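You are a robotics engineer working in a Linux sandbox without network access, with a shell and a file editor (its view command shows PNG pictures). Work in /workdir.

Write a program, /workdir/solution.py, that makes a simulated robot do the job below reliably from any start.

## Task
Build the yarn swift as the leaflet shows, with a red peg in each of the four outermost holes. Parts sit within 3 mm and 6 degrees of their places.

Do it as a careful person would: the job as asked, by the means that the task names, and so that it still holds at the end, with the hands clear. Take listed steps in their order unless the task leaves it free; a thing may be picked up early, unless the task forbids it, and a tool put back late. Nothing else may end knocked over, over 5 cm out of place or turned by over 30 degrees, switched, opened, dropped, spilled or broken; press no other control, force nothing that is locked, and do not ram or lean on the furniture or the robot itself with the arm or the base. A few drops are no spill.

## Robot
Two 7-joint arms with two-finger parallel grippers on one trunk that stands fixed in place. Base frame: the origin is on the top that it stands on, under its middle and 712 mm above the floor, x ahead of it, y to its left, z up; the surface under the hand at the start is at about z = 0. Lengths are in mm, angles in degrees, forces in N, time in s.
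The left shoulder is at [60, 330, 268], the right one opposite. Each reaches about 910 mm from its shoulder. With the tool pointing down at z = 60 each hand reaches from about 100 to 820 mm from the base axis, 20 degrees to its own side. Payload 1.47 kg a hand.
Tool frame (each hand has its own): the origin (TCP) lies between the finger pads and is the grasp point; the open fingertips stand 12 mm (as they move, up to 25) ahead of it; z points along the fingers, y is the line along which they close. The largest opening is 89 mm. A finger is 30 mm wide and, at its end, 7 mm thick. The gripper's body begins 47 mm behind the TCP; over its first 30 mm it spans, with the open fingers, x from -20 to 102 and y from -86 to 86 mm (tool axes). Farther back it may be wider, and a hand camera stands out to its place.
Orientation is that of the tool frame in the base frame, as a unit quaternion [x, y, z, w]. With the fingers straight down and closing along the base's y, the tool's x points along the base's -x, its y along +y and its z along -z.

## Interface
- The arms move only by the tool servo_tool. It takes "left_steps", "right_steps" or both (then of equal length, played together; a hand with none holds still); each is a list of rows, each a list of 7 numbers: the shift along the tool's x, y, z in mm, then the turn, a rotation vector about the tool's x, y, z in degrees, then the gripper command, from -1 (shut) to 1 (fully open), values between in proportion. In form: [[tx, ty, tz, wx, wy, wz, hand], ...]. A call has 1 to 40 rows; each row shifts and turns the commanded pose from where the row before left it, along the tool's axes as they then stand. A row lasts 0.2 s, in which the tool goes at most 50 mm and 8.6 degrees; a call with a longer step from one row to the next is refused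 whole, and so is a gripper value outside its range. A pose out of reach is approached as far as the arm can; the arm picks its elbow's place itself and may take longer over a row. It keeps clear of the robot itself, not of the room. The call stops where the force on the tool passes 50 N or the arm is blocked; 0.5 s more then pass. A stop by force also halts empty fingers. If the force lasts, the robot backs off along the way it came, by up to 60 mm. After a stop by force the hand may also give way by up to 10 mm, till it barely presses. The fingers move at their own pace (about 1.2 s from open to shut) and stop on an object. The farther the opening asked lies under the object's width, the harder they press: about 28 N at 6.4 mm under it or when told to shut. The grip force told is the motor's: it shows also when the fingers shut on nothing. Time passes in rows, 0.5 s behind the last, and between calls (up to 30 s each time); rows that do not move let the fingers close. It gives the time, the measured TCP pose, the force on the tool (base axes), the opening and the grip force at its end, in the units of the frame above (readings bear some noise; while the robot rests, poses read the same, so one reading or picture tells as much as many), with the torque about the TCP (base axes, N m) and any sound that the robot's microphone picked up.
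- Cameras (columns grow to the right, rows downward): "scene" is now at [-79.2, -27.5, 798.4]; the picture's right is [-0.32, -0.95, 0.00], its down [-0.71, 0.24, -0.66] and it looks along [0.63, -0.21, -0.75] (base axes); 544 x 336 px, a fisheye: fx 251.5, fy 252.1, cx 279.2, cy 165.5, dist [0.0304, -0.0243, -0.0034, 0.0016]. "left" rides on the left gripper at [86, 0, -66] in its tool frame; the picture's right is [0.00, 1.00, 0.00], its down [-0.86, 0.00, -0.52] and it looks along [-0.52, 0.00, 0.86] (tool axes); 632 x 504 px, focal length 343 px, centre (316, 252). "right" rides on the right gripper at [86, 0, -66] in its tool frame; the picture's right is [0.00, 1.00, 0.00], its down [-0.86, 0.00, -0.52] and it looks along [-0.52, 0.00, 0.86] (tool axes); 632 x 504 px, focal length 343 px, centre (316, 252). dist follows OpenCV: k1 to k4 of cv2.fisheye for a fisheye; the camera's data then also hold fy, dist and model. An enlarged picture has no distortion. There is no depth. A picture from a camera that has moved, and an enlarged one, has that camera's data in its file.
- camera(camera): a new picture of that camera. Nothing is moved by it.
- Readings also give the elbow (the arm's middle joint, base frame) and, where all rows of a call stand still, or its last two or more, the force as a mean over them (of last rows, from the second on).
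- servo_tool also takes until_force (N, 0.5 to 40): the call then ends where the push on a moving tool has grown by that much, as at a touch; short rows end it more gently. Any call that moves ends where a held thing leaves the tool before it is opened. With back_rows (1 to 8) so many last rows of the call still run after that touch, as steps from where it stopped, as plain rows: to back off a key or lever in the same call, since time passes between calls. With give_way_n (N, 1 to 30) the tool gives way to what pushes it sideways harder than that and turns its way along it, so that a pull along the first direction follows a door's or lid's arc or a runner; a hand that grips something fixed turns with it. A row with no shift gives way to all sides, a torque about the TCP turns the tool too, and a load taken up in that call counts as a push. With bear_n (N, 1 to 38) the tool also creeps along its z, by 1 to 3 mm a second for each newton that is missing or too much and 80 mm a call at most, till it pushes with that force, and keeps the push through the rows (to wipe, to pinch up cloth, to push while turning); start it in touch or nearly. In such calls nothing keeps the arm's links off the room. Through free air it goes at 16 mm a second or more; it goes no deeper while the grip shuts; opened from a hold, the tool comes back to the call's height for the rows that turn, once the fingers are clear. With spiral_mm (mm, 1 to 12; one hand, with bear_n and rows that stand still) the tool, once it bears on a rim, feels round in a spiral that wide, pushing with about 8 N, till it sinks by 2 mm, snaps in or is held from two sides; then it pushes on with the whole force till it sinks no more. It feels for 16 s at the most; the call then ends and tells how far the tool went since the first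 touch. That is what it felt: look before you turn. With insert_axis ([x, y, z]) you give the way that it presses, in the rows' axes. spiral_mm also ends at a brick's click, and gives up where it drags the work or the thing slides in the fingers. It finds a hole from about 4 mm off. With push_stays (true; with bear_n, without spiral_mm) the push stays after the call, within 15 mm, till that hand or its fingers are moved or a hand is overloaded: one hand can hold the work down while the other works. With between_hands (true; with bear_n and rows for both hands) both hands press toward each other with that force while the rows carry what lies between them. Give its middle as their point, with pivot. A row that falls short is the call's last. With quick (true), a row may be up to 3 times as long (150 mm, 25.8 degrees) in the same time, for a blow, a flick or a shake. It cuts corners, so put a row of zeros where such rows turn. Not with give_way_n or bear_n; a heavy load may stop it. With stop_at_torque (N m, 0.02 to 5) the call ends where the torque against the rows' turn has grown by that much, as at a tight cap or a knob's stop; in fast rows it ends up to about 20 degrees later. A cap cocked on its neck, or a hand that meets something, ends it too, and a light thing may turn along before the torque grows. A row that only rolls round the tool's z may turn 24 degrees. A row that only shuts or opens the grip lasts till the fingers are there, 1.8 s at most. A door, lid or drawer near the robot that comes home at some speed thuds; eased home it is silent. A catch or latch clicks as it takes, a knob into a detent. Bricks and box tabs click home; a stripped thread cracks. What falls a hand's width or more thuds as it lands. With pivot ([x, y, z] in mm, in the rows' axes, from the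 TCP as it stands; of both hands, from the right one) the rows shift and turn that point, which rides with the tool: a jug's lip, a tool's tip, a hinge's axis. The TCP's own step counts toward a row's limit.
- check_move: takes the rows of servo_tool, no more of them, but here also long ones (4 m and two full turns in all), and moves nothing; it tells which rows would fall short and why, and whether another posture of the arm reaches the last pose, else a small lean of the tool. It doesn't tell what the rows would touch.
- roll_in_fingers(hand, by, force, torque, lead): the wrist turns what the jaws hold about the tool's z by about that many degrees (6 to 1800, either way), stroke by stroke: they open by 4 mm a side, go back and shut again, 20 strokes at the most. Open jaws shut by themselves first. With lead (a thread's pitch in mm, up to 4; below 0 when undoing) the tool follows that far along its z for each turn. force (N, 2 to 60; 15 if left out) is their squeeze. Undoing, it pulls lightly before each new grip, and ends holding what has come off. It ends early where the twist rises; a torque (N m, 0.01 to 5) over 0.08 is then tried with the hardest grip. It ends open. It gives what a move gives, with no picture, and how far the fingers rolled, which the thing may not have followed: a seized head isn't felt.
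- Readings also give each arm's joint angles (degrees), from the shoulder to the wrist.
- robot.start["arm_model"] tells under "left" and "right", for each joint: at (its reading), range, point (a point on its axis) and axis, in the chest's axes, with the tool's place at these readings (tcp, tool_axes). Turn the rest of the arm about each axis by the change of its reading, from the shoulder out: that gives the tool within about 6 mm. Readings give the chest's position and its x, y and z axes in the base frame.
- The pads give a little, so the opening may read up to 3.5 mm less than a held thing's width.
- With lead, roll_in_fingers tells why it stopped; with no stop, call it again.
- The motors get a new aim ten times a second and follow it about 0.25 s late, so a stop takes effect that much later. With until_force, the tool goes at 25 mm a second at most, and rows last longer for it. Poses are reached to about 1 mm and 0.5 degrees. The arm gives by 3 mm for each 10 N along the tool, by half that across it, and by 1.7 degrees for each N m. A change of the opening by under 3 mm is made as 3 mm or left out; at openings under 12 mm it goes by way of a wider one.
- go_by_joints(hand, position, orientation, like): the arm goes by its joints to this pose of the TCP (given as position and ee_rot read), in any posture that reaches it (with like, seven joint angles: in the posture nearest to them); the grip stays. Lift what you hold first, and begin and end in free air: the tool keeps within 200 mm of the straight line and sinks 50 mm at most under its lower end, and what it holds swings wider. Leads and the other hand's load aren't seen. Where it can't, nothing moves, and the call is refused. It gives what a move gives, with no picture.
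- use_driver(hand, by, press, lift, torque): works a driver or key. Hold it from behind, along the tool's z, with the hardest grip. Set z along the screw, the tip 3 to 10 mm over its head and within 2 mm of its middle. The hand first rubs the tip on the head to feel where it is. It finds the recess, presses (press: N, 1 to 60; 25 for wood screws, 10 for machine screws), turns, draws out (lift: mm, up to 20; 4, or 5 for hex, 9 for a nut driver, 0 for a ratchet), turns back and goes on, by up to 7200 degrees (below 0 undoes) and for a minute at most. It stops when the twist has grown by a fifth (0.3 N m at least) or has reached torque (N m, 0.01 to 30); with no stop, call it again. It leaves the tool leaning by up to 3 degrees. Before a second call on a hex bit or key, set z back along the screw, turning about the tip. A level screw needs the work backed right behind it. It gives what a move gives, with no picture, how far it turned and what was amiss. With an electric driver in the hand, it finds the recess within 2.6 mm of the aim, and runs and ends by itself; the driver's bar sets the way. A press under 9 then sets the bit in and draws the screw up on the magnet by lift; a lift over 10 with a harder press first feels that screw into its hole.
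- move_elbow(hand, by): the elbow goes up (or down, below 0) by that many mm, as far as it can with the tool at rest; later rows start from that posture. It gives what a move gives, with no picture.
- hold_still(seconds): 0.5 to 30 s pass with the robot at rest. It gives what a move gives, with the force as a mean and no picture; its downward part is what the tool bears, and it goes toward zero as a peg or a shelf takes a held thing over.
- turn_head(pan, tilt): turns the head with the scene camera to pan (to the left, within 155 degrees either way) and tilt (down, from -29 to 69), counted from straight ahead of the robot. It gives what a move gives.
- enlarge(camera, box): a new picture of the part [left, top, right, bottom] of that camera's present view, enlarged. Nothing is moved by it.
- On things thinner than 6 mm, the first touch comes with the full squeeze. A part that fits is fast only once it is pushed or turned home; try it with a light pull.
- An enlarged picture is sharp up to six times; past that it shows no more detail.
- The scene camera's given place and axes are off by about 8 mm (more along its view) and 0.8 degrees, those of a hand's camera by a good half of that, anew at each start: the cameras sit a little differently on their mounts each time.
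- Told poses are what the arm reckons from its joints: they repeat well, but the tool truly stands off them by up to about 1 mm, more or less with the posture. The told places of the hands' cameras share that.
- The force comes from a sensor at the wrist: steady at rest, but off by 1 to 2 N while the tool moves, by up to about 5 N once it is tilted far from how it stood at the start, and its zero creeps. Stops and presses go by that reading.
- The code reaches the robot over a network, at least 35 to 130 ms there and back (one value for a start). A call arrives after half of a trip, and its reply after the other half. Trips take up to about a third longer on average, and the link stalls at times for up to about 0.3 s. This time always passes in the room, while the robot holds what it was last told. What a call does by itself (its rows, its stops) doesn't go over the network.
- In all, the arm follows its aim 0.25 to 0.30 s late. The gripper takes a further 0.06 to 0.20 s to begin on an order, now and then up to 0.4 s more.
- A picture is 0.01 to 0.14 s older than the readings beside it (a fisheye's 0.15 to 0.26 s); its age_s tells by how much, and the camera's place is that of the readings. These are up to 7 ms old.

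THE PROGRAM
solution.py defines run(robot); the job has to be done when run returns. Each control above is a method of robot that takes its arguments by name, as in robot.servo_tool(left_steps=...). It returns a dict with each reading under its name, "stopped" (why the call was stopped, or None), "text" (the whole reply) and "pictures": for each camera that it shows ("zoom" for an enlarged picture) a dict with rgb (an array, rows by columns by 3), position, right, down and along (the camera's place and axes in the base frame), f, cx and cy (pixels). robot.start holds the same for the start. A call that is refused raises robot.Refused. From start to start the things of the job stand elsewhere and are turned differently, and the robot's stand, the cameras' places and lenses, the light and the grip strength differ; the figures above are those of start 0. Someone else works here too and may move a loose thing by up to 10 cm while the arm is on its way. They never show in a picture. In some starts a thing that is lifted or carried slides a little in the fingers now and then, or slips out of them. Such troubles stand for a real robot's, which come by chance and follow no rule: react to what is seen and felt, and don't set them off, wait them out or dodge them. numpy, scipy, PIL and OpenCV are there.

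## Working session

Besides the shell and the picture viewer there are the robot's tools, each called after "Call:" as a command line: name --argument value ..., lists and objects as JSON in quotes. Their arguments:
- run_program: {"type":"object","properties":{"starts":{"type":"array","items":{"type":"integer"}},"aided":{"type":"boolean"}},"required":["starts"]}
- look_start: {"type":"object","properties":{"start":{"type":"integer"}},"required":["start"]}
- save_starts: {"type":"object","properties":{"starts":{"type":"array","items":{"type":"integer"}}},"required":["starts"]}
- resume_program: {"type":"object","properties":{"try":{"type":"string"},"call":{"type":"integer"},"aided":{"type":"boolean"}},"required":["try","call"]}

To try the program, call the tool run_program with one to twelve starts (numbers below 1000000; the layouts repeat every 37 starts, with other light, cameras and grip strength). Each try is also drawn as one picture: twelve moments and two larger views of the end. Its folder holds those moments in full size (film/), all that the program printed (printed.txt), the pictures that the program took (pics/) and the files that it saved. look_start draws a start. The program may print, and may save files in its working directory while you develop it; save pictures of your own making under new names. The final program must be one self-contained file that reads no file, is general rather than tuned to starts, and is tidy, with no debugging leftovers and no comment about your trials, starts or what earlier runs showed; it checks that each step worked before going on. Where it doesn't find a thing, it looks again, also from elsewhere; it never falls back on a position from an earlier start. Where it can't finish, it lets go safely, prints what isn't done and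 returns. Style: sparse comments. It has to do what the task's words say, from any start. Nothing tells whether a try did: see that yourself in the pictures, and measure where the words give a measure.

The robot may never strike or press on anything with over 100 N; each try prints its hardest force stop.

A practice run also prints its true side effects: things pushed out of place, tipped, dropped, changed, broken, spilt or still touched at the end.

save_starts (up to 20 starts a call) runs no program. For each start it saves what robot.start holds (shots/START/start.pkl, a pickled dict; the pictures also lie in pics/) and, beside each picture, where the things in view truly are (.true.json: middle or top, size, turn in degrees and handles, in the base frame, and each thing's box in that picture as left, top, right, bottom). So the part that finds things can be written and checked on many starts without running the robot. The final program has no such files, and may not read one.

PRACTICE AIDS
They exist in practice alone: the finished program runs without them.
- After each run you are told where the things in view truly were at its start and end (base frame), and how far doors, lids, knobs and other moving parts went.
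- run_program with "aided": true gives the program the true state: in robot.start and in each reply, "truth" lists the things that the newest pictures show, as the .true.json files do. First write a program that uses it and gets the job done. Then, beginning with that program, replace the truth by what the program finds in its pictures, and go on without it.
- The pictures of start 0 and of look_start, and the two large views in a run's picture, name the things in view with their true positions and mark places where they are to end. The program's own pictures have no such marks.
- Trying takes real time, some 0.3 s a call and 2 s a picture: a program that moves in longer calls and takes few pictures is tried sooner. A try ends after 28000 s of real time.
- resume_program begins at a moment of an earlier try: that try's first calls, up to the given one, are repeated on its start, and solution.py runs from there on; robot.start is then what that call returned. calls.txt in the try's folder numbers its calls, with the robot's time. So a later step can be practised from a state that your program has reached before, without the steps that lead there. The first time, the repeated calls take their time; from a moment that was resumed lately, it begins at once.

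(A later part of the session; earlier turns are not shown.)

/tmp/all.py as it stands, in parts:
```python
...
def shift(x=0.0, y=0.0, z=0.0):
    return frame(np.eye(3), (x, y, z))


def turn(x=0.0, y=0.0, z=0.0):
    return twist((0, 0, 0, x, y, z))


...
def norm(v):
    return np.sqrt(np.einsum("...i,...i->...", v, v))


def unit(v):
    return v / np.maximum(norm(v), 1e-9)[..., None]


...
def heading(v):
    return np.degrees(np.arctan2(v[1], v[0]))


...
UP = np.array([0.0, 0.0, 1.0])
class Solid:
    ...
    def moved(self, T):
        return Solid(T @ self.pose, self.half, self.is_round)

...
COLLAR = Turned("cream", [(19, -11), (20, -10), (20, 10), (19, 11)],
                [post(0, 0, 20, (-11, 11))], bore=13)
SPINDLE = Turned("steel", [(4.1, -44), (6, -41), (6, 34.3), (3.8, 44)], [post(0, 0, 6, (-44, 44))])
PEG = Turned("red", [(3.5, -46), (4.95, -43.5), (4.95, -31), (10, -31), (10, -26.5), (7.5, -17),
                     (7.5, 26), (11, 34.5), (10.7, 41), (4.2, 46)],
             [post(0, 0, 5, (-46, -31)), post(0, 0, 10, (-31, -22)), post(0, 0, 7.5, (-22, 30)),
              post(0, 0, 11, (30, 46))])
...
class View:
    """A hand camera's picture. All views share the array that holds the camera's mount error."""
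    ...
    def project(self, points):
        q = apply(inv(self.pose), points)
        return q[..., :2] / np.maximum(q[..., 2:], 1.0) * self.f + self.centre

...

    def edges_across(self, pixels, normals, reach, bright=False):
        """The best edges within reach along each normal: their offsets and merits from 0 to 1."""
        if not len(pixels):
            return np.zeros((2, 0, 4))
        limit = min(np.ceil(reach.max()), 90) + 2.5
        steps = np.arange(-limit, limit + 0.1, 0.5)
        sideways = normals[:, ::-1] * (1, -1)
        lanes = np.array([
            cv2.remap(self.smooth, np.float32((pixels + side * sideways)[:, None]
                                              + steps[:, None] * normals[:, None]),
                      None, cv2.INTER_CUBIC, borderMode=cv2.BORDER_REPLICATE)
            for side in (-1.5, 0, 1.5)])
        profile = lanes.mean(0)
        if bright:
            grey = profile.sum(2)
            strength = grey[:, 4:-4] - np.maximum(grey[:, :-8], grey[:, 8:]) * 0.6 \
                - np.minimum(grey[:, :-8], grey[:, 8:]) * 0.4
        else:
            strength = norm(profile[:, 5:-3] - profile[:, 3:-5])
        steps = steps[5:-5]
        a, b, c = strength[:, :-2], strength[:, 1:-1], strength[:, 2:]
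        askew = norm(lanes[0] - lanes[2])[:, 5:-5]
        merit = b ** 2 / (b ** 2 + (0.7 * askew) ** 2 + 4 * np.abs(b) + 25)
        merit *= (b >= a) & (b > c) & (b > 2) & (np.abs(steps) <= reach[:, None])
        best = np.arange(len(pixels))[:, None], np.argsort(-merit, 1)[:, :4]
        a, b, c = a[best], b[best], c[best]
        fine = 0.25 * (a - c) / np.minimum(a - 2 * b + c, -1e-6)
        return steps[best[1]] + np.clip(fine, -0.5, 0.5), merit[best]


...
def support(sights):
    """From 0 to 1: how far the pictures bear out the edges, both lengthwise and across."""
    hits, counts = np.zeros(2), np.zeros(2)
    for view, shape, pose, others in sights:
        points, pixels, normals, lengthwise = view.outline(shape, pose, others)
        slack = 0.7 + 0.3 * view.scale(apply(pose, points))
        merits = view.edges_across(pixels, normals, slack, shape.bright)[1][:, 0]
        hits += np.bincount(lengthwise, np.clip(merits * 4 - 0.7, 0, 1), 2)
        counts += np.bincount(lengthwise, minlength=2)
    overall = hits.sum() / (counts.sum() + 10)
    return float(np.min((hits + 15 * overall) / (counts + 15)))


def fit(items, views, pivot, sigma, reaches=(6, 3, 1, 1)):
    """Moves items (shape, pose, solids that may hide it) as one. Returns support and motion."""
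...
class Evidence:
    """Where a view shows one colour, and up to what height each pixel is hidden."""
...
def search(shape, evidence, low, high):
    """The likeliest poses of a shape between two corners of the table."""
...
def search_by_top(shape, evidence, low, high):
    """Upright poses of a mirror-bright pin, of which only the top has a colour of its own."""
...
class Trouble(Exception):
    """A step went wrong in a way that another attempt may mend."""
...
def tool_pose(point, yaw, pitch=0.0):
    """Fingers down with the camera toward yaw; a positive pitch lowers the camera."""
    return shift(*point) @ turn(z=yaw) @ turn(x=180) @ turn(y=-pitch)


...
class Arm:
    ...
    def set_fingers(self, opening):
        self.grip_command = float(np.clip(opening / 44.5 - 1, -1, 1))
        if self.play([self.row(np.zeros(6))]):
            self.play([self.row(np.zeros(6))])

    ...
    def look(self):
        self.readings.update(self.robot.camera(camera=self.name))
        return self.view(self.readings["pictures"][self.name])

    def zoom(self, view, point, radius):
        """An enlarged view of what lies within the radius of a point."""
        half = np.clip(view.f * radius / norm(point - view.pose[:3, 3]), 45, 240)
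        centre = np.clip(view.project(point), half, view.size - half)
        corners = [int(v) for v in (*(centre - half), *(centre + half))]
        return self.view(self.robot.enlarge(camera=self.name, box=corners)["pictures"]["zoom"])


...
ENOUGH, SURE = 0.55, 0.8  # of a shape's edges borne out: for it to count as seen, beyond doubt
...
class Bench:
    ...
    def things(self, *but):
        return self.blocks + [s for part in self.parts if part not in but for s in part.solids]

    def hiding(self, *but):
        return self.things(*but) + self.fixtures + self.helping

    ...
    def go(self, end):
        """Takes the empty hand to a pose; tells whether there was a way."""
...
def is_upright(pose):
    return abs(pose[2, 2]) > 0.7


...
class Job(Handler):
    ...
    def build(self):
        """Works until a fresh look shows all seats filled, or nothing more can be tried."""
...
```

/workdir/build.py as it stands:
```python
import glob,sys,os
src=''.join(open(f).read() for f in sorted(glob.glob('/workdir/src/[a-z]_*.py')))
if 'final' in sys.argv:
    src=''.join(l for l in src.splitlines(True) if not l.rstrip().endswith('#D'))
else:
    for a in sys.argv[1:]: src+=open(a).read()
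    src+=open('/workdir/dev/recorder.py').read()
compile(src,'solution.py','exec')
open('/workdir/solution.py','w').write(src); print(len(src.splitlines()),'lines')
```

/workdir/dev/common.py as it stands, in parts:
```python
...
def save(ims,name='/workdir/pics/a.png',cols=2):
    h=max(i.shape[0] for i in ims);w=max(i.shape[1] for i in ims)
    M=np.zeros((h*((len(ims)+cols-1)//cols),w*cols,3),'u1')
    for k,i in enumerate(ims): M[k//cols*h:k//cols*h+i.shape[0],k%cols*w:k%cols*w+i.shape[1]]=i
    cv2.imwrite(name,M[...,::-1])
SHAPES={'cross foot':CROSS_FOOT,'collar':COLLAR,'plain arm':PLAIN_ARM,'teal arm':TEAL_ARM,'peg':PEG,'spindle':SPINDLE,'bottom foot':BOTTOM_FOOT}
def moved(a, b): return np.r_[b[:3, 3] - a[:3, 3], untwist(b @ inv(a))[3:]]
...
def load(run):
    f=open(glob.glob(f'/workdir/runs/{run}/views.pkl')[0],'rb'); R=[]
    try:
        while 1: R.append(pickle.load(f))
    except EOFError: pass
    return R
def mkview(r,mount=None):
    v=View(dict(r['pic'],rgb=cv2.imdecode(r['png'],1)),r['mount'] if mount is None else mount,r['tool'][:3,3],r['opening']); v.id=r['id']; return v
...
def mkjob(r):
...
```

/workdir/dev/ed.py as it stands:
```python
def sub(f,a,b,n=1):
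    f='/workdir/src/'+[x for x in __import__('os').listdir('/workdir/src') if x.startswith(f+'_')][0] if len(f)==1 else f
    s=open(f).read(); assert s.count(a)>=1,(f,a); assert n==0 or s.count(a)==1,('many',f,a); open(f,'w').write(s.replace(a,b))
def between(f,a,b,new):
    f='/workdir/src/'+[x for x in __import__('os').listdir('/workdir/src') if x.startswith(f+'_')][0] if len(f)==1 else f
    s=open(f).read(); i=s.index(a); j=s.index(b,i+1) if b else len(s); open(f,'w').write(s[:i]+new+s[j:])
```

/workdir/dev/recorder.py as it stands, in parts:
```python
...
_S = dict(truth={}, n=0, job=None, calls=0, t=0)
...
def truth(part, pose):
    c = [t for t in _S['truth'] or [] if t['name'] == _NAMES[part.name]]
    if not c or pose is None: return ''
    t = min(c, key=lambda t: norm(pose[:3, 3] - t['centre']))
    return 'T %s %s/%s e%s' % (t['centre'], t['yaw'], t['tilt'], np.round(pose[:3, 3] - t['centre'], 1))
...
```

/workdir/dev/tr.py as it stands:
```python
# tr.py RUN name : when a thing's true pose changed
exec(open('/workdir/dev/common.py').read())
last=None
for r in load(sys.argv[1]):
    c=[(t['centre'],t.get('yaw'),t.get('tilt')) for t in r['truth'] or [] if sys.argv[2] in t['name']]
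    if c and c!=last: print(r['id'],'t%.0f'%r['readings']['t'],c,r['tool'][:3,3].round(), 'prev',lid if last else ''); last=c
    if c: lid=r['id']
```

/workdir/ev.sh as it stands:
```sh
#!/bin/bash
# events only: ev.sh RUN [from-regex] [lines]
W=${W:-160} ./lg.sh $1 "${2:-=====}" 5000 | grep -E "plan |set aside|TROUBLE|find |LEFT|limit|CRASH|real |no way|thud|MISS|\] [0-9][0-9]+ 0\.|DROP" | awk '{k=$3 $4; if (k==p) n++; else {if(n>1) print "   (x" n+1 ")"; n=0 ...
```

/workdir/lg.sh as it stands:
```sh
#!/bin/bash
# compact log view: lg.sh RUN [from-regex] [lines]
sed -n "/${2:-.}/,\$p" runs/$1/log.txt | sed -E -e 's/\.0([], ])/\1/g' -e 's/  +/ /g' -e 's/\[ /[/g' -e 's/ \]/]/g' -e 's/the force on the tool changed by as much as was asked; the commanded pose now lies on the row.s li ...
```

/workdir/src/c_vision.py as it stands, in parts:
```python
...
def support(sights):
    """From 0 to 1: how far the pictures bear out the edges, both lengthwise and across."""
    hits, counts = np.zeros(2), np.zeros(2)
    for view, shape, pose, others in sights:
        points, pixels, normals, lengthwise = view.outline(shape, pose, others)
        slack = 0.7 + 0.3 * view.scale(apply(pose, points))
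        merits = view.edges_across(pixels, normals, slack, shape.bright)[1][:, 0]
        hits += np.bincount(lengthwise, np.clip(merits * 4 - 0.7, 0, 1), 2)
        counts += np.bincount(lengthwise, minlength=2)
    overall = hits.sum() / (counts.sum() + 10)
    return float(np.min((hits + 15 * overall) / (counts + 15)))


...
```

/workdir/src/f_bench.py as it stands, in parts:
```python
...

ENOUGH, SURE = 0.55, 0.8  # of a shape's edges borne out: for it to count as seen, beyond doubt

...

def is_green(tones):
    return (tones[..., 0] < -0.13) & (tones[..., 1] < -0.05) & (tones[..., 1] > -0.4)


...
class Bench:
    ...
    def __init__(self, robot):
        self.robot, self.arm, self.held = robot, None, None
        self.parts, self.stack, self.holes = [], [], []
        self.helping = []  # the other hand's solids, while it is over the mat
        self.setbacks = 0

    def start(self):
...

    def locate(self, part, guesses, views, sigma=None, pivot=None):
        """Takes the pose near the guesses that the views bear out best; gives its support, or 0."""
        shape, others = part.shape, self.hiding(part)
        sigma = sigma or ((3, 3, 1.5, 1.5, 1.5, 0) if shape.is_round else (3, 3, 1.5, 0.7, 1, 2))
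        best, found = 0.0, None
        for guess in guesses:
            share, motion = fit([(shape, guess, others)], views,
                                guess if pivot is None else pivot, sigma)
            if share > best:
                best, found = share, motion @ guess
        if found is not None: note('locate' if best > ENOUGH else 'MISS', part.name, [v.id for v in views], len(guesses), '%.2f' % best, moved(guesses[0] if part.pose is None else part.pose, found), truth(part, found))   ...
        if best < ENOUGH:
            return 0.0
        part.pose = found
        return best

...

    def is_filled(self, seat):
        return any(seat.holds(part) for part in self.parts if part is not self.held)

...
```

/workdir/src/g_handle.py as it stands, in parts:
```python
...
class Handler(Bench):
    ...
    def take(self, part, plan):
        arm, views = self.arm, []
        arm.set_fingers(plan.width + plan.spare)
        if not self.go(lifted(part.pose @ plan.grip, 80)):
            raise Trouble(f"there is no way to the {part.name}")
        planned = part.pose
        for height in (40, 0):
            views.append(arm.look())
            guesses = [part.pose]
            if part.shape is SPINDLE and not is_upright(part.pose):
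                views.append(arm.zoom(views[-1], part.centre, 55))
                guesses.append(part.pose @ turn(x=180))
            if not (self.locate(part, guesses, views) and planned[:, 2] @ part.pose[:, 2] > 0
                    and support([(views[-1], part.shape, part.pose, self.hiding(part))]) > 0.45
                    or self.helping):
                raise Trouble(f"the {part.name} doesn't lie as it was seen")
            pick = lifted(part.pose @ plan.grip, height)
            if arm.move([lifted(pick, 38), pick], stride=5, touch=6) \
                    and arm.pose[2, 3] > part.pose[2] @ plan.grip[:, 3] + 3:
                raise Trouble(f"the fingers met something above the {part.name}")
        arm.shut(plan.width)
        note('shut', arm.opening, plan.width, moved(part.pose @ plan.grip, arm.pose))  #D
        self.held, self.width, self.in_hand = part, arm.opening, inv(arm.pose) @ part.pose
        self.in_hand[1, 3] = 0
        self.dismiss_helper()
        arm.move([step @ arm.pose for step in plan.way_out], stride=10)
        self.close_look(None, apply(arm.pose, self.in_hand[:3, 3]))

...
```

```bash
cd /workdir && cat > dev/t_lin.py <<'EOF'
exec(open('/workdir/dev/common.py').read())
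import inspect,textwrap
base=textwrap.dedent(inspect.getsource(View.edges_across)); sup=inspect.getsource(support)
def variant(g,w,sl):
    s=base.replace("strength = norm(profile[:, 5:-3] - profile[:, 3:-5])",
      "light = np.maximum(profile, 0) ** %f\n        local = cv2.blur(np.maximum(profile,0), (%d, 1)) + 4\n        strength = norm((light[:, 5:-3] - light[:, 3:-5]) / (%f * local[:, 4:-4] ** %f))"%(g,w,g,g-1))
    d={}; exec(s,globals(),d); View.edges_across=d['edges_across']
    exec(sup.replace('0.7 + 0.3','%f + %f'%sl),globals())
def note(*a): pass
data=[]
for run in ('020_start13','020_start0','020_start6','020_start12'):
    R=load(run); k=next(i for i in range(7,20) if all(P is not None for n,P in R[i]['parts'] if n!='teal arm'))
    j=mkjob(R[k])
    if j.parts[5].pose is None: j.parts[5].pose=R[71]['parts'][5][1]
    data.append((run,j,[mkview(R[i],R[k]['mount']) for i in range(4)]))
    data.append((run+' end',mkjob(R[-1]),[mkview(r) for r in R[-4:]]))
for a in ((1.0,17,(.7,.3)),(1.0,17,(1.1,.25)),(1.5,31,(1.0,.25)),(2.0,31,(1.0,.25))):
    variant(*a); out=[];bad=[]
    for run,j,views in data:
        o=[];b=[]
        for p in j.parts[:8]:
            P=p.pose; sg=(3,3,1.5,1.5,1.5,0) if p.shape.is_round else (3,3,1.5,.7,1,2)
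            o.append(fit([(p.shape,P,j.hiding(p))],views,P,sg)[0])
            Q=P@shift(30); b.append(fit([(p.shape,Q,j.hiding(p))],views,Q,sg)[0])
        out.append(o);bad.append(b)
    print(a,'\n  min true',np.min(out[::2],0),np.min(out[1::2],0),'\n  max off by 30',np.max(bad,0))
EOF
python dev/t_lin.py
```

```text
(1.0, 17, (0.7, 0.3)) 
  min true [0.64 0.71 0.73 0.76 0.53 0.52 0.78 0.76] [0.72 0.77 0.56 0.56 0.65 0.71 0.73 0.74] 
  max off by 30 [0.21 0.36 0.27 0.27 0.51 0.55 0.25 0.23]
(1.0, 17, (1.1, 0.25)) 
  min true [0.84 0.8  0.79 0.86 0.89 0.83 0.95 0.82] [0.81 0.83 0.73 0.56 0.89 0.89 0.87 0.87] 
  max off by 30 [0.23 0.4  0.3  0.37 0.58 0.62 0.29 0.29]
(1.5, 31, (1.0, 0.25)) 
  min true [0.83 0.8  0.79 0.8  0.91 0.81 0.95 0.83] [0.8  0.83 0.69 0.56 0.89 0.89 0.9  0.88] 
  max off by 30 [0.24 0.41 0.3  0.37 0.58 0.62 0.27 0.26]
(2.0, 31, (1.0, 0.25)) 
  min true [0.82 0.78 0.77 0.74 0.91 0.78 0.94 0.82] [0.78 0.82 0.7  0.55 0.89 0.89 0.93 0.89] 
  max off by 30 [0.22 0.41 0.31 0.36 0.58 0.62 0.28 0.26]
```

```bash
cd /workdir && python - <<'EOF'
exec(open('/workdir/dev/ed.py').read())
sub('c','slack = 0.7 + 0.3 *','slack = 1.1 + 0.25 *')
sub('f','ENOUGH, SURE = 0.55, 0.8','ENOUGH, SURE = 0.58, 0.78')
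between('f','    def locate(','    def is_filled','''    def fits(self, part, guesses, views, sigma=None, pivot=None):
        """The support and the pose found near each guess, the best first."""
        shape, others = part.shape, self.hiding(part)
        sigma = sigma or ((3, 3, 1.5, 1.5, 1.5, 0) if shape.is_round else (3, 3, 1.5, 0.7, 1, 2))
        found = []
        for guess in guesses:
            share, motion = fit([(shape, guess, others)], views,
                                guess if pivot is None else pivot, sigma)
            found.append((share, motion @ guess))
        return sorted(found, key=lambda result: -result[0])

    def locate(self, part, guesses, views, sigma=None, pivot=None, least=ENOUGH):
        """Takes the pose near the guesses that the views bear out best; gives its support, or 0."""
        for share, pose in self.fits(part, guesses, views, sigma, pivot)[:1]:
            note('locate' if share > least else 'MISS', part.name, [v.id for v in views], len(guesses), '%.2f' % share, moved(guesses[0] if part.pose is None else part.pose, pose), truth(part, pose))  #D
            if share > least:
                part.pose = pose
                return share
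        return 0.0

    def track(self, part, views):
        return part.pose is not None and self.locate(part, [part.pose], views)

    def inspect(self, part, guess):
        """Looks from near by whether a part lies as guessed."""
        arm, centre, views = self.arm, guess[:3, 3], []
        offset = (centre - arm.base) * (1, 1, 0)
        spot = arm.base + unit(offset) * np.clip(norm(offset), 220, 620) + 200 * UP
        spot[0] = min(spot[0], self.board[0, 3] + 115)
        for spin in (45, -45, 0, 110, -110):
            if len(views) < 2 and self.go(tool_pose(spot, heading(spot - arm.base) + spin)):
                views.append(arm.zoom(arm.look(), centre, part.shape.half.max() + 25))
        return views and self.locate(part, [guess, guess @ turn(x=180)], views,
                                     loose_play(part.shape), least=0.68)

    def find(self, part, views):
        """Searches the views for a part: first where it belongs, then however it may lie."""
        shape = part.shape
        seats = [seat for seat in self.stack + self.holes + self.stands
                 if seat.shape is shape and seat.pose is not None
                 and not any(map(seat.is_near, self.parts))]
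        if self.locate(part, [seat.pose for seat in seats], views):
            return
        twins = [solid for other in self.parts if other.shape.colour == shape.colour
                 for solid in other.solids]
        evidence = [Evidence(view, shape.colour, self.tint, self.things(), self.fixtures + twins)
                    for view in views]
        corners = np.array([(-90, -650), (600, 650)]) + (0, self.board[1, 3])
        guesses = search(shape, evidence, *corners)
        if shape is not COLLAR:
            guesses += [guess @ turn(x=180) for guess in guesses]
        if shape is SPINDLE:
            guesses += search_by_top(shape, evidence, *corners)
        for share, pose in self.fits(part, guesses, views, loose_play(shape))[:6]:
            note('find', part.name, len(guesses), '%.2f' % share, truth(part, pose))  #D
            if share > SURE:
                part.pose = pose
            elif share > 0.4 and not any(other is shape and norm(place - pose[:3, 3]) < 6
                                         for other, place in self.false_finds):
                if not self.inspect(part, pose):
                    self.false_finds.append((shape, pose[:3, 3]))
            if part.pose is not None:
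                return

''')
sub('f','''def is_green(''','''def loose_play(shape):
    """How far a searched pose may be off, in mm and degrees."""
    return 3, 3, 2, 3, 3, 0 if shape.is_round else 2


def is_green(''')
sub('f','''        self.setbacks = 0
''','''        self.false_finds, self.setbacks = [], 0
''')
sub('g','''            guesses = [part.pose]
            if part.shape is SPINDLE and not is_upright(part.pose):
                views.append(arm.zoom(views[-1], part.centre, 55))
                guesses.append(part.pose @ turn(x=180))
            if not (self.locate(part, guesses, views) and planned[:, 2] @ part.pose[:, 2] > 0
                    and support([(views[-1], part.shape, part.pose, self.hiding(part))]) > 0.45
                    or self.helping):
                raise Trouble(f"the {part.name} doesn't lie as it was seen")
''','''            views.append(arm.zoom(views[-1], part.centre, 55))
            flips = (0,) if part.shape in (COLLAR, PEG) or self.helping else (0, 180)
            if not (self.locate(part, [part.pose @ turn(x=flip) for flip in flips], views)
                    and support([(views[-2], part.shape, part.pose, self.hiding(part))]) > 0.5
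                    or self.helping):
                part.pose = None
                raise Trouble(f"the {part.name} isn't where it was seen")
            if not height and planned[:, 2] @ part.pose[:, 2] < 0:
                raise Trouble(f"the {part.name} lies the other way up")
''')
EOF
cat > dev/x_drop.py <<'EOF'

# practice only: lets go of parts on the way, to exercise the recovery
_move = Arm.move
_D = dict(rng=None, seen={})
def _drop_move(self, poses, stride=45.0, touch=None):
    j = _S['job']
    if j.held is not None and self is j.arm and stride == 30 and id(j.held) not in _D['seen']:
        if _D['rng'] is None: _D['rng'] = np.random.default_rng(int(abs(self.mount_error[0]) * 1e6))
        _D['seen'][id(j.held)] = 1
        if _D['rng'].random() < 0.55:
            k = int(_D['rng'].integers(1, len(poses)))
            _move(self, poses[:k], 15)
            self.grip_command = float((self.opening + 14) / 44.5 - 1)
            with suppress(Trouble): _move(self, poses[k:k + 1], stride)
            self.set_fingers(0)
            note('DROP', j.held.name, self.pose[:3, 3])
            raise Trouble('test drop')
    return _move(self, poses, stride, touch)
Arm.move = _drop_move
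def print(*a, _p=print, **k):
    if k or not str(a[0]).startswith('Looking'): _p(*a, **k)
EOF
rm -rf runs/01[0-2]_* runs/013_* runs/014_* runs/015_* runs/01[7-9]_*; python build.py dev/x_drop.py
```

```text
1811 lines
```

Call:
run_program --starts '[1,2,10,14,22,26]' --aided true

```text
start 1: the program ran to its end; ended at 169 s after 109 calls; force stops 0; side effects: none; picture: runs/021_start1/film.png
truly, at the start (base frame, mm): swift cross foot middle [364.0, 90.0, 18.0], turned -114.0 degrees; swift spindle middle [255.0, 50.0, 50.0], turned -90.0 degrees; swift collar middle [204.0, -283.0, 17.0], turned -179.0 degrees; plain swift arm middle [152.0, -70.0, 15.0], turned -105.0 degrees; teal swift arm middle [128.0, -592.0, 15.0], turned -74.0 degrees; swift peg middle [255.0, -480.0, 53.0], turned -90.0 degrees; swift peg middle [255.0, -565.0, 53.0], turned -90.0 degrees; swift peg middle [345.0, -480.0, 53.0], turned -90.0 degrees; swift peg middle [345.0, -565.0, 53.0], turned -90.0 degrees; jute pouch middle [635.0, 7.0, 310.0], turned -90.0 degrees; twine roll middle [623.0, -233.0, 246.0], turned -90.0 degrees; twine roll middle [623.0, -233.0, 322.0], turned -90.0 degrees; yarn swift leaflet middle [510.0, -250.0, 133.0], turned -90.0 degrees; big clear tub middle [623.0, -297.0, 296.0], turned -90.0 degrees; twine roll middle [623.0, -297.0, 246.0], turned -90.0 degrees; twine roll middle [623.0, -297.0, 322.0], turned -90.0 degrees
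truly, at the end (base frame, mm): swift cross foot middle [286.0, -249.0, 18.0], turned -180.0 degrees; swift spindle middle [255.0, 50.0, 50.0], turned -90.0 degrees; plain swift arm middle [152.0, -70.0, 15.0], turned -105.0 degrees; teal swift arm middle [128.0, -592.0, 15.0], turned -74.0 degrees; swift peg middle [255.0, -480.0, 53.0], turned -90.0 degrees; swift peg middle [255.0, -565.0, 53.0], turned -90.0 degrees; swift peg middle [345.0, -480.0, 53.0], turned -90.0 degrees; swift peg middle [345.0, -565.0, 53.0], turned -90.0 degrees; paper towel roll middle [590.0, 533.0, 302.0], turned 90.0 degrees; sealed crayon case middle [625.0, 236.0, 422.0], turned -90.0 degrees; felt pen middle [613.0, 36.0, 298.0], turned -100.0 degrees; felt pen middle [612.0, 20.0, 302.0], turned -99.0 degrees; felt pen middle [612.0, 5.0, 302.0], turned 50.0 degrees; felt pen middle [612.0, -24.0, 298.0], turned 56.0 degrees; swift project board middle [265.0, -250.0, 14.0], turned -90.0 degrees; felt pen middle [629.0, -13.0, 295.0], turned -165.0 degrees
truly, parts that move: left socket flap turns from 0 (shut) to 95 (open) degrees: -0 at the start, -0 to -0 on the way, -0 at the end
Stopped: the hand can't get to where it sees the board
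Not done: spindle, collar, plain arm, teal arm, peg, peg, peg, peg, the last check.

start 2: the program ran to its end; ended at 981 s after 720 calls; force stops 0; side effects: none; picture: runs/021_start2/film.png
truly, at the start (base frame, mm): swift cross foot middle [328.0, -50.0, 18.0], turned 87.0 degrees; swift spindle middle [255.0, -50.0, 50.0], turned -90.0 degrees; swift collar middle [357.0, -307.0, 17.0], turned 37.0 degrees; plain swift arm middle [150.0, -155.0, 15.0], turned -90.0 degrees; teal swift arm middle [171.0, -499.0, 15.0], turned 177.0 degrees; swift peg middle [255.0, -580.0, 53.0], turned -90.0 degrees; swift peg middle [255.0, -665.0, 53.0], turned -90.0 degrees; swift peg middle [345.0, -580.0, 53.0], turned -90.0 degrees; swift peg middle [345.0, -665.0, 53.0], turned -90.0 degrees; felt pen middle [612.0, -124.0, 298.0], turned 56.0 degrees; jute pouch middle [635.0, -93.0, 310.0], turned -90.0 degrees; sealed crayon case middle [625.0, 137.0, 422.0], turned -90.0 degrees; twine roll middle [624.0, -333.0, 322.0], turned -90.0 degrees; twine roll middle [624.0, -333.0, 246.0], turned -90.0 degrees; yarn swift leaflet middle [510.0, -350.0, 133.0], turned -90.0 degrees; twine roll middle [624.0, -397.0, 322.0], turned -90.0 degrees
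truly, at the end (base frame, mm): swift cross foot middle [284.0, -350.0, 18.0], turned 0.0 degrees; swift spindle middle [284.0, -351.0, 54.0], turned -146.0 degrees; swift collar middle [284.0, -351.0, 41.0], turned 68.0 degrees; plain swift arm middle [285.0, -351.0, 61.0], turned 135.0 degrees; teal swift arm middle [285.0, -351.0, 61.0], turned -135.0 degrees; swift peg middle [402.0, -234.0, 99.0], turned -12.0 degrees; swift peg middle [401.0, -313.0, 17.0], turned 6.0 degrees; swift peg middle [401.0, -468.0, 101.0], turned -65.0 degrees; swift peg middle [169.0, -234.0, 101.0], turned -125.0 degrees; coloured pencil middle [610.0, -701.0, 308.0], turned -133.0 degrees; coloured pencil middle [610.0, -720.0, 308.0], turned -146.0 degrees; coloured pencil middle [617.0, -670.0, 307.0], turned 117.0 degrees; coloured pencil middle [616.0, -728.0, 307.0], turned -155.0 degrees; jute pouch middle [635.0, -692.0, 310.0], turned -90.0 degrees; paper towel roll middle [590.0, 433.0, 302.0], turned 90.0 degrees; coloured pencil middle [654.0, -683.0, 310.0], turned -10.0 degrees
truly, parts that move: left socket flap turns from 0 (shut) to 95 (open) degrees: -0 at the start, -0 to -0 on the way, -0 at the end
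Not done: peg.

start 10: the program ran to its end; ended at 165 s after 86 calls; force stops 0; side effects: none; picture: runs/021_start10/film.png
truly, at the start (base frame, mm): swift cross foot middle [401.0, 547.0, 17.0], turned 0.0 degrees; swift spindle middle [255.0, 550.0, 50.0], turned -90.0 degrees; swift collar middle [267.0, 606.0, 17.0], turned 162.0 degrees; plain swift arm middle [115.0, 453.0, 15.0], turned 7.0 degrees; teal swift arm middle [219.0, -122.0, 15.0], turned -1.0 degrees; swift peg middle [255.0, 20.0, 53.0], turned -90.0 degrees; swift peg middle [255.0, -65.0, 53.0], turned -90.0 degrees; swift peg middle [345.0, 20.0, 53.0], turned -90.0 degrees; swift peg middle [345.0, -65.0, 53.0], turned -90.0 degrees; twine roll middle [624.0, 139.0, 246.0], turned -90.0 degrees; coloured pencil middle [617.0, -71.0, 307.0], turned 117.0 degrees; twine roll middle [624.0, 139.0, 322.0], turned -90.0 degrees; coloured pencil middle [610.0, -84.0, 308.0], turned -141.0 degrees; coloured pencil middle [610.0, -101.0, 308.0], turned -133.0 degrees; coloured pencil middle [620.0, -97.0, 308.0], turned -8.0 degrees; jute pouch middle [635.0, -92.0, 310.0], turned -90.0 degrees
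truly, at the end (base frame, mm): swift cross foot middle [401.0, 547.0, 17.0], turned 0.0 degrees; plain swift arm middle [162.0, 677.0, 9.0], turned 17.0 degrees; teal swift arm middle [219.0, -122.0, 15.0], turned -1.0 degrees; swift peg middle [255.0, 20.0, 53.0], turned -90.0 degrees; swift peg middle [255.0, -65.0, 53.0], turned -90.0 degrees; swift peg middle [345.0, 20.0, 53.0], turned -90.0 degrees; swift peg middle [345.0, -65.0, 53.0], turned -90.0 degrees; jute pouch middle [635.0, -92.0, 310.0], turned -90.0 degrees; felt pen middle [612.0, -342.0, 301.0], turned 140.0 degrees; felt pen middle [611.0, -328.0, 305.0], turned -41.0 degrees; felt pen middle [612.0, -297.0, 305.0], turned 122.0 degrees; felt pen middle [612.0, -282.0, 305.0], turned -52.0 degrees; felt pen middle [612.0, -479.0, 296.0], turned -88.0 degrees; jute pouch middle [635.0, -311.0, 312.0], turned -90.0 degrees; felt pen middle [612.0, -501.0, 296.0], turned 147.0 degrees; twine roll middle [624.0, 139.0, 322.0], turned -90.0 degrees
Not done: cross foot, spindle, collar, plain arm, teal arm, peg, peg, peg, peg.

start 14: the program ran to its end; ended at 273 s after 182 calls; force stops 0; side effects: none; picture: runs/021_start14/film.png
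truly, at the start (base frame, mm): swift cross foot middle [340.0, 3.0, 18.0], turned -101.0 degrees; swift spindle middle [255.0, 50.0, 50.0], turned -90.0 degrees; swift collar middle [117.0, -246.0, 15.0], turned -169.0 degrees; plain swift arm middle [148.0, 30.0, 15.0], turned -104.0 degrees; teal swift arm middle [173.0, -544.0, 15.0], turned 92.0 degrees; swift peg middle [255.0, -480.0, 53.0], turned -90.0 degrees; swift peg middle [255.0, -565.0, 53.0], turned -90.0 degrees; swift peg middle [345.0, -565.0, 53.0], turned -90.0 degrees; felt pen middle [623.0, 43.0, 298.0], turned 55.0 degrees; jute pouch middle [635.0, 7.0, 310.0], turned -90.0 degrees; twine roll middle [624.0, -233.0, 322.0], turned -90.0 degrees; twine roll middle [624.0, -233.0, 246.0], turned -90.0 degrees; twine roll middle [624.0, -297.0, 322.0], turned -90.0 degrees; sealed crayon case middle [625.0, 237.0, 422.0], turned -90.0 degrees; big clear tub middle [624.0, -297.0, 296.0], turned -90.0 degrees; big tub lid middle [624.0, -297.0, 394.0], turned -90.0 degrees
truly, at the end (base frame, mm): swift cross foot middle [285.0, -250.0, 18.0], turned 0.0 degrees; swift spindle middle [316.0, -170.0, 31.0], turned -95.0 degrees; swift collar middle [117.0, -246.0, 15.0], turned -169.0 degrees; plain swift arm middle [148.0, 30.0, 15.0], turned -104.0 degrees; teal swift arm middle [173.0, -544.0, 15.0], turned 92.0 degrees; swift peg middle [255.0, -480.0, 53.0], turned -90.0 degrees; swift peg middle [255.0, -565.0, 53.0], turned -90.0 degrees; swift peg middle [345.0, -480.0, 53.0], turned -90.0 degrees; swift peg middle [345.0, -565.0, 53.0], turned -90.0 degrees; coloured pencil middle [610.0, -601.0, 308.0], turned -133.0 degrees; coloured pencil middle [610.0, -620.0, 308.0],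 turned -146.0 degrees; coloured pencil middle [617.0, -570.0, 307.0], turned 117.0 degrees; coloured pencil middle [616.0, -628.0, 307.0], turned -155.0 degrees; jute pouch middle [635.0, -592.0, 310.0], turned -90.0 degrees; coloured pencil middle [652.0, -603.0, 310.0], turned 95.0 degrees; coloured pencil middle [654.0, -583.0, 310.0], turned -10.0 degrees
truly, parts that move: left socket flap turns from 0 (shut) to 95 (open) degrees: -0 at the start, -0 to -0 on the way, -0 at the end
Not done: spindle, collar, plain arm, teal arm, peg, peg, peg, peg.

start 22: the program ran to its end; ended at 390 s after 288 calls; force stops 0; side effects: none; picture: runs/021_start22/film.png
truly, at the start (base frame, mm): swift cross foot middle [353.0, 107.0, 18.0], turned -178.0 degrees; swift spindle middle [255.0, 50.0, 50.0], turned -90.0 degrees; swift collar middle [186.0, -147.0, 17.0], turned -118.0 degrees; plain swift arm middle [77.0, -63.0, 12.0], turned -102.0 degrees; teal swift arm middle [162.0, -492.0, 15.0], turned -91.0 degrees; swift peg middle [255.0, -480.0, 53.0], turned -90.0 degrees; swift peg middle [255.0, -565.0, 53.0], turned -90.0 degrees; swift peg middle [345.0, -565.0, 53.0], turned -90.0 degrees; jute pouch middle [635.0, 7.0, 310.0], turned -90.0 degrees; twine roll middle [623.0, -233.0, 246.0], turned -90.0 degrees; twine roll middle [623.0, -233.0, 322.0], turned -90.0 degrees; yarn swift leaflet middle [510.0, -250.0, 133.0], turned -90.0 degrees; twine roll middle [623.0, -297.0, 246.0], turned -90.0 degrees; big clear tub middle [623.0, -297.0, 296.0], turned -90.0 degrees; twine roll middle [623.0, -297.0, 322.0], turned -90.0 degrees; big tub lid middle [623.0, -297.0, 394.0], turned -90.0 degrees
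truly, at the end (base frame, mm): swift cross foot middle [284.0, -250.0, 18.0], turned -180.0 degrees; swift spindle middle [284.0, -251.0, 54.0], turned -124.0 degrees; swift collar middle [284.0, -250.0, 41.0], turned -141.0 degrees; plain swift arm middle [284.0, -251.0, 61.0], turned 140.0 degrees; teal swift arm middle [279.0, -338.0, 41.0], turned -24.0 degrees; swift peg middle [255.0, -480.0, 53.0], turned -90.0 degrees; felt pen middle [612.0, 5.0, 302.0], turned 50.0 degrees; felt pen middle [612.0, -24.0, 298.0], turned 56.0 degrees; jute pouch middle [635.0, 7.0, 310.0], turned -90.0 degrees; paper towel roll middle [590.0, 533.0, 302.0], turned 90.0 degrees; sealed crayon case middle [625.0, 236.0, 422.0], turned -90.0 degrees; left socket flap middle [579.0, 500.0, 4.0], turned to -0.0 degrees (shut 0.0, open 95.0); yarn swift leaflet middle [513.0, -250.0, 133.0], turned -89.0 degrees
truly, parts that move: left socket flap turns from 0 (shut) to 95 (open) degrees: -0 at the start, -0 to -0 on the way, -0 at the end
Not done: teal arm, peg, peg, peg, peg.

start 26: the program ran to its end; ended at 377 s after 233 calls; force stops 0; side effects: none; picture: runs/021_start26/film.png
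truly, at the start (base frame, mm): swift cross foot middle [301.0, 136.0, 17.0], turned 179.0 degrees; swift spindle middle [255.0, 50.0, 50.0], turned -90.0 degrees; swift collar middle [285.0, 2.0, 17.0], turned 122.0 degrees; plain swift arm middle [150.0, -55.0, 15.0], turned -90.0 degrees; teal swift arm middle [178.0, -528.0, 15.0], turned -80.0 degrees; swift peg middle [255.0, -480.0, 53.0], turned -90.0 degrees; swift peg middle [255.0, -565.0, 53.0], turned -90.0 degrees; swift peg middle [345.0, -565.0, 53.0], turned -90.0 degrees; felt pen middle [612.0, 5.0, 302.0], turned 50.0 degrees; felt pen middle [629.0, -13.0, 295.0], turned -165.0 degrees; felt pen middle [612.0, 20.0, 302.0], turned -99.0 degrees; felt pen middle [613.0, 36.0, 298.0], turned -100.0 degrees; jute pouch middle [635.0, 7.0, 310.0], turned -90.0 degrees; felt pen middle [623.0, 43.0, 298.0], turned 55.0 degrees; twine roll middle [624.0, -233.0, 246.0], turned -90.0 degrees; twine roll middle [624.0, -233.0, 322.0], turned -90.0 degrees
truly, at the end (base frame, mm): swift cross foot middle [285.0, -250.0, 18.0], turned -180.0 degrees; swift spindle middle [255.0, 50.0, 50.0], turned -90.0 degrees; swift collar middle [285.0, 2.0, 17.0], turned 122.0 degrees; plain swift arm middle [177.0, 36.0, 15.0], turned 120.0 degrees; teal swift arm middle [178.0, -528.0, 15.0], turned -80.0 degrees; swift peg middle [255.0, -480.0, 53.0], turned -90.0 degrees; swift peg middle [255.0, -565.0, 53.0], turned -90.0 degrees; swift peg middle [345.0, -480.0, 53.0], turned -90.0 degrees; swift peg middle [345.0, -565.0, 53.0], turned -90.0 degrees; paper towel roll middle [590.0, 533.0, 302.0], turned 90.0 degrees; sealed crayon case middle [625.0, 237.0, 422.0], turned -90.0 degrees; swift bottom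 foot middle [285.0, -250.0, 18.0], turned -90.0 degrees; felt pen middle [613.0, 36.0, 298.0], turned -100.0 degrees; felt pen middle [612.0, 20.0, 302.0], turned -99.0 degrees; felt pen middle [612.0, 5.0, 302.0], turned 50.0 degrees; felt pen middle [612.0, -24.0, 298.0], turned 56.0 degrees
truly, parts that move: left socket flap turns from 0 (shut) to 95 (open) degrees: -0 at the start, -0 to -0 on the way, -0 at the end
Stopped: the hand can't get to where it sees the board
Not done: spindle, collar, plain arm, teal arm, peg, peg, peg, peg, the last check.
```

```bash
cd /workdir && for s in 1 26 10; do echo "=== $s"; W=150 ./ev.sh 021_start$s "=====" 22; done; W=230 ./lg.sh 021_start1 "===== spindle" 8
```

```text
=== 1
[28 46] set aside collar
[29 46] plan collar 1.9 0 24 [0. 0. 30.] [17.8 152.4 36.2 -8. 1.5 13.7] [-56. 407.8 31. -4. 1.1 15.] z 176
[45 85] .servo_tool None thud [224.8 -292.5 177.2] [0.3 0.2 0.3] 53.5
[46 87] DROP collar [224.7 -292.5 177.1]
[46 87] TROUBLE test drop
[62 106] MISS collar [13 14 15 16] 1 0.21 [1.6 5.9 -1.1 -0.2 -0. 0.] T [227 -297 17] 172.0/0 e[-20.8 19.1 29.4]
[62 106] MISS collar [13 14 15 16] 1 0.13 [4. 0.5 -3.8 -0.3 -0.2 -0.] T [227 -297 17] 172.0/0 e[62.5 46.9 18.8]
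[62 106] find collar 4 0.93 T [227 -297 17] 172.0/0 e[0.3 -0.5 -1.4]
[63 106] plan cross foot 3.2 0 24 [0. 0. 35.] [55.1 561.7 32.7 10.9 -0.3 0.6] [16.5 280.2 34.5 -16.3 -0. 0.] z 88
[98 152] plan spindle 0 0 24 [0. 0. 55.] [62.9 427.7 81.6 -2.9 -0.2 -0.3] [19.9 240. 86.3 -4. -0. -0.] z 137
[104 161] TROUBLE the arm fell short
[107 166] no way [381.1 79.2 330. 180. 0. 0.] False
[107 166] no way [381. -140.8 330. 180. 0. 0.] False
   (x4)
[109 169] real 177 cpu 26 pictures 35
=== 26
[29 46] plan cross foot 6.2 0 7 [-7.5 -13. 30.] [58.9 548.8 30.7 -59.5 -7.7 12.6] [16.6 279.3 31.8 -16.6 -0. 0.] z 171
[38 73] TROUBLE the fingers met something above the cross foot
[53 90] no plan cross foot 28 24 56.0
[53 90] no plan cross foot 28 0 0.0
   (x5)
[53 90] set aside plain arm
[54 90] plan plain arm 3.9 0 24 [0. 0. 30.] [74.2 326.9 32.5 15.9 -0.3 -0.1] [62.3 618.9 27.1 -62.3 -0. 0.] z 173
[70 146] .servo_tool None thud [242.4 118.1 173.9] [-0.4 0.5 0.2] 46.3
[71 148] DROP plain arm [242.4 118. 173.8]
[71 148] TROUBLE test drop
[87 165] MISS plain arm [21 22 23 24] 1 0.11 [1.9 -0.3 -0.6 0.4 -0.8 -0.4] T [218 63 36] -154.0/80 e[-67.1 -118.4 8.1]
[87 165] MISS plain arm [21 22 23 24] 1 0.08 [-1.9 1. 0.4 -0.3 -0.4 1.3] T [218 63 36] -154.0/80 e[65. -312.1 25.2]
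[87 165] find plain arm 8 0.68 T [218 63 36] -154.0/80 e[-1.5 5.2 -12.3]
[95 181] MISS plain arm [26 28] 2 0.61 [2.3 -4.4 -1.4 -1.9 -0.5 -1.6] T [218 63 36] -154.0/80 e[0.8 0.7 -13.7]
[95 181] find plain arm 8 0.63 T [218 63 36] -154.0/80 e[-1.3 4.9 -12.]
[95 181] find plain arm 8 0.46 T [218 63 36] -154.0/80 e[199.6 -159. -9.3]
[103 190] MISS plain arm [30 32] 2 0.26 [-0.9 1.6 -8.2 -0.9 -177.7 -5.9] T [218 63 36] -154.0/80 e[198.8 -157.4 -17.5]
[103 190] find plain arm 8 0.45 T [218 63 36] -154.0/80 e[199.6 -159.1 -9.4]
[103 190] find plain arm 8 0.41 T [218 63 36] -154.0/80 e[202.7 -138.1 4.]
[111 199] MISS plain arm [34 36] 2 0.47 [0.8 0. -3.3 -0.3 -2.1 -0.9] T [218 63 36] -154.0/80 e[203.4 -138. 0.7]
[111 199] find plain arm 8 0.36 T [218 63 36] -154.0/80 e[203.3 -138.1 3.8]
[112 199] plan cross foot 4.6 0 24 [0. 0. 30.] [58.9 548.8 30.7 -60.7 -6.9 11.3] [16.6 279.5 32.1 -16.6 -0. 0.] z 171
=== 10
[52 87] MISS cross foot [11 12 13 14 15] 1 0.36 [-9.6 -0.1 -1. -0.4 0.5 0.5] T [401 547 17] 0.0/3 e[-125.6 -298.3 -0.5]
[52 87] find cross foot 8 0.95 T [401 547 17] 0.0/3 e[-0. -1.2 -0.1]
[52 87] no plan cross foot 49 40 84.0
[52 87] no plan cross foot 49 0 0.0
   (x5)
[52 87] set aside collar
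[52 87] no plan collar 50 16534 84.0
[52 87] set aside plain arm
[53 87] plan plain arm 6.3 8 24 [0. 0. 30.] [49.1 170.4 37.4 -42.3 9. 9.6] [67. 392.1 30.1 -67.1 13.8 5.8] z 177
[70 147] DROP plain arm [213.3 691.8 177.4]
[70 147] TROUBLE test drop
[86 165] MISS plain arm [22 23 24 25] 1 0.09 [5.8 -0.8 -1.1 -0.2 1. -1.3] T [162 677 9] 17.0/0 e[-41.5 -226.3 33.6]
[86 165] MISS plain arm [22 23 24 25] 1 0.07 [-2.9 -1.9 0.3 0. 0.2 -0.3] T [162 677 9] 17.0/0 e[120.1 -430. 51.9]
[86 165] find plain arm 8 0.45 T [162 677 9] 17.0/0 e[-194.1 -431.3 87.5]
[86 165] find plain arm 8 0.40 T [162 677 9] 17.0/0 e[255.4 -534.5 18.7]
   (x6)
[86 165] no plan cross foot 48 40 84.0
[86 165] no plan cross foot 48 0 0.0
   (x5)
[86 165] set aside collar
[86 165] no plan collar 49 16203 84.0
[86 165] set aside cross foot
[97 152] ===== spindle
[98 152] plan spindle 0 0 24 [0. 0. 55.] [62.9 427.7 81.6 -2.9 -0.2 -0.3] [19.9 240. 86.3 -4. -0. -0.] z 137
[103 157] locate spindle [33 34] 2 0.92 [-0.3 -0.2 -0.7 -178.5 0. -2.2] T [255 50 50] -90.0/0 e[-0.4 0.6 -2.2]
[104 161] .servo_tool None OUT OF REACH [254.8 49.8 127.2] [-0.1 -0.3 0] 36.3
[104 161] TROUBLE the arm fell short
[107 166] no way [381.1 79.2 330. 180. 0. 0.] False
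[107 166] no way [381. -140.8 330. 180. 0. 0.] False
[107 166] no way [381. -360.8 330. 180. 0. 0.] False
```

```bash
cd /workdir && for s in 14 22 2; do echo "=== $s"; W=150 ./lg.sh 021_start$s "=====" 5000 | grep -E "DROP|TROUBLE|no plan|set aside|find |CRASH" | awk '{k=$3 $4 $5 $6 $7; if (k!=p) print; p=k}' | tail -22; done
```

```text
=== 14
[70 115] DROP cross foot [321.2 -103.5 108.5]
[70 115] TROUBLE test drop
[86 134] find cross foot 8 0.78 T [356 -60 26] -93.0/90 e[-0.4 -0.2 -0.3]
[86 134] no plan cross foot 120 0 0.0
[166 255] DROP spindle [302.5 -199.4 135.2]
[166 255] TROUBLE test drop
[182 273] find spindle 12 0.78 T [316 -170 31] -95.0/61 e[-393.2 -162.8 31.3]
[182 273] no plan spindle 0 0 0.0
[182 273] set aside spindle
[182 273] no plan spindle 0 0 0.0
=== 22
[89 134] DROP spindle [288.4 -13.7 133.5]
[89 134] TROUBLE test drop
[105 152] find spindle 12 0.82 T [277 9 50] -79.0/0 e[0.4 0.5 0.5]
[152 210] DROP collar [217.8 -134.9 75.7]
[152 210] TROUBLE test drop
[168 229] find collar 4 0.82 T [193 -144 17] -111.0/0 e[-0.9 1.3 0.9]
[272 371] TROUBLE r40 LEFT THE TOOL 
[288 390] find teal arm 8 0.92 T [279 -338 41] -24.0/171 e[-0.5 0.9 -0.1]
[288 390] no plan teal arm 34 0 0.0
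[288 390] set aside teal arm
[288 390] no plan teal arm 34 1088 84.0
=== 2
[580 784] no plan peg 0 0 0.0
[580 784] set aside peg
[580 784] no plan peg 0 0 0.0
[598 814] DROP peg [321.4 -395.4 206.3]
[598 814] TROUBLE test drop
[614 831] find peg 8 0.82 T [263 -455 38] -19.0/125 e[0.4 0.2 0.8]
[614 831] no plan peg 0 0 0.0
[614 831] set aside peg
[614 831] no plan peg 0 0 0.0
[614 831] no plan peg 8 0 0.0
[614 831] no plan peg 8 4 0.0
[614 831] no plan peg 8 2 0.0
[614 831] set aside peg
[643 875] no plan peg 0 0 0.0
[643 875] set aside peg
[643 875] no plan peg 0 0 0.0
[643 875] no plan peg 34 0 0.0
[705 963] no plan peg 0 0 0.0
[705 963] set aside peg
[705 963] no plan peg 0 0 0.0
[720 981] set aside peg
[720 981] no plan peg 0 0 0.0
```

```bash
cd /workdir && W=200 ./lg.sh 021_start26 "=====" 9; grep -E "check|no way" runs/021_start10/log.txt | cut -c1-170 | head -5;  grep -E "no plan teal" runs/021_start22/log.txt; python - <<'EOF'
exec(open('/workdir/dev/common.py').read())
ims=[]
for run,p,rad in (('021_start14',(316,-170,31),70),('021_start22',(279,-338,41),200),('021_start2',(401,-313,17),110),('021_start10',(300,560,17),200)):
    R=load(run); p=np.array(p,float)
    vs=[mkview(r) for r in (R[-4:] if '10' not in run else R[:4])]
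    v=min(vs,key=lambda v:abs(v.tool[1,3]-p[1]))
    c=v.project(p); M=np.array([[300/rad,0,320-c[0]*300/rad],[0,300/rad,240-c[1]*300/rad]])
    ims.append(cv2.warpAffine(v.rgb,M,(640,480),flags=cv2.INTER_CUBIC))
save(ims)
EOF
```

```text
[28 46] ===== cross foot
[29 46] plan cross foot 6.2 0 7 [-7.5 -13. 30.] [58.9 548.8 30.7 -59.5 -7.7 12.6] [16.6 279.3 31.8 -16.6 -0. 0.] z 171
[34 67] locate cross foot [7 8] 2 0.98 [-0.7 -0.5 0.7 0.5 -0. 0.] T [301 136 17] 179.0/14 e[-0.8 0. 0.3]
[37 70] locate cross foot [7 8 9 10] 2 0.97 [0.3 0. -0.3 0.4 0.2 0.] T [301 136 17] 179.0/14 e[-0.5 0.1 0.]
[38 73] .servo_tool r8 TOUCH [344 140.6 49.2] [0.1 0.2 -0.1] 46.8
[38 73] TROUBLE the fingers met something above the cross foot
[53 90] board 0.84 [-0.2 0.1 0. 0. 0. 0.]
[53 90] locate bottom foot [11 12 13 14] 1 0.89 [0. 0.1 0.1 -0.1 -0.4 0.] 
[53 90] locate cross foot [11 12 13 14] 1 0.92 [0.3 -0.2 -0. -1.4 -0.2 0.3] T [301 135 17] 180.0/15 e[-0.5 1.1 -0.]
[288 390] no plan teal arm 34 0 0.0
[288 390] no plan teal arm 34 0 0.0
[288 390] no plan teal arm 34 0 0.0
[288 390] no plan teal arm 34 68 84.0
[288 390] no plan teal arm 34 68 84.0
[288 390] no plan teal arm 34 1088 84.0
```

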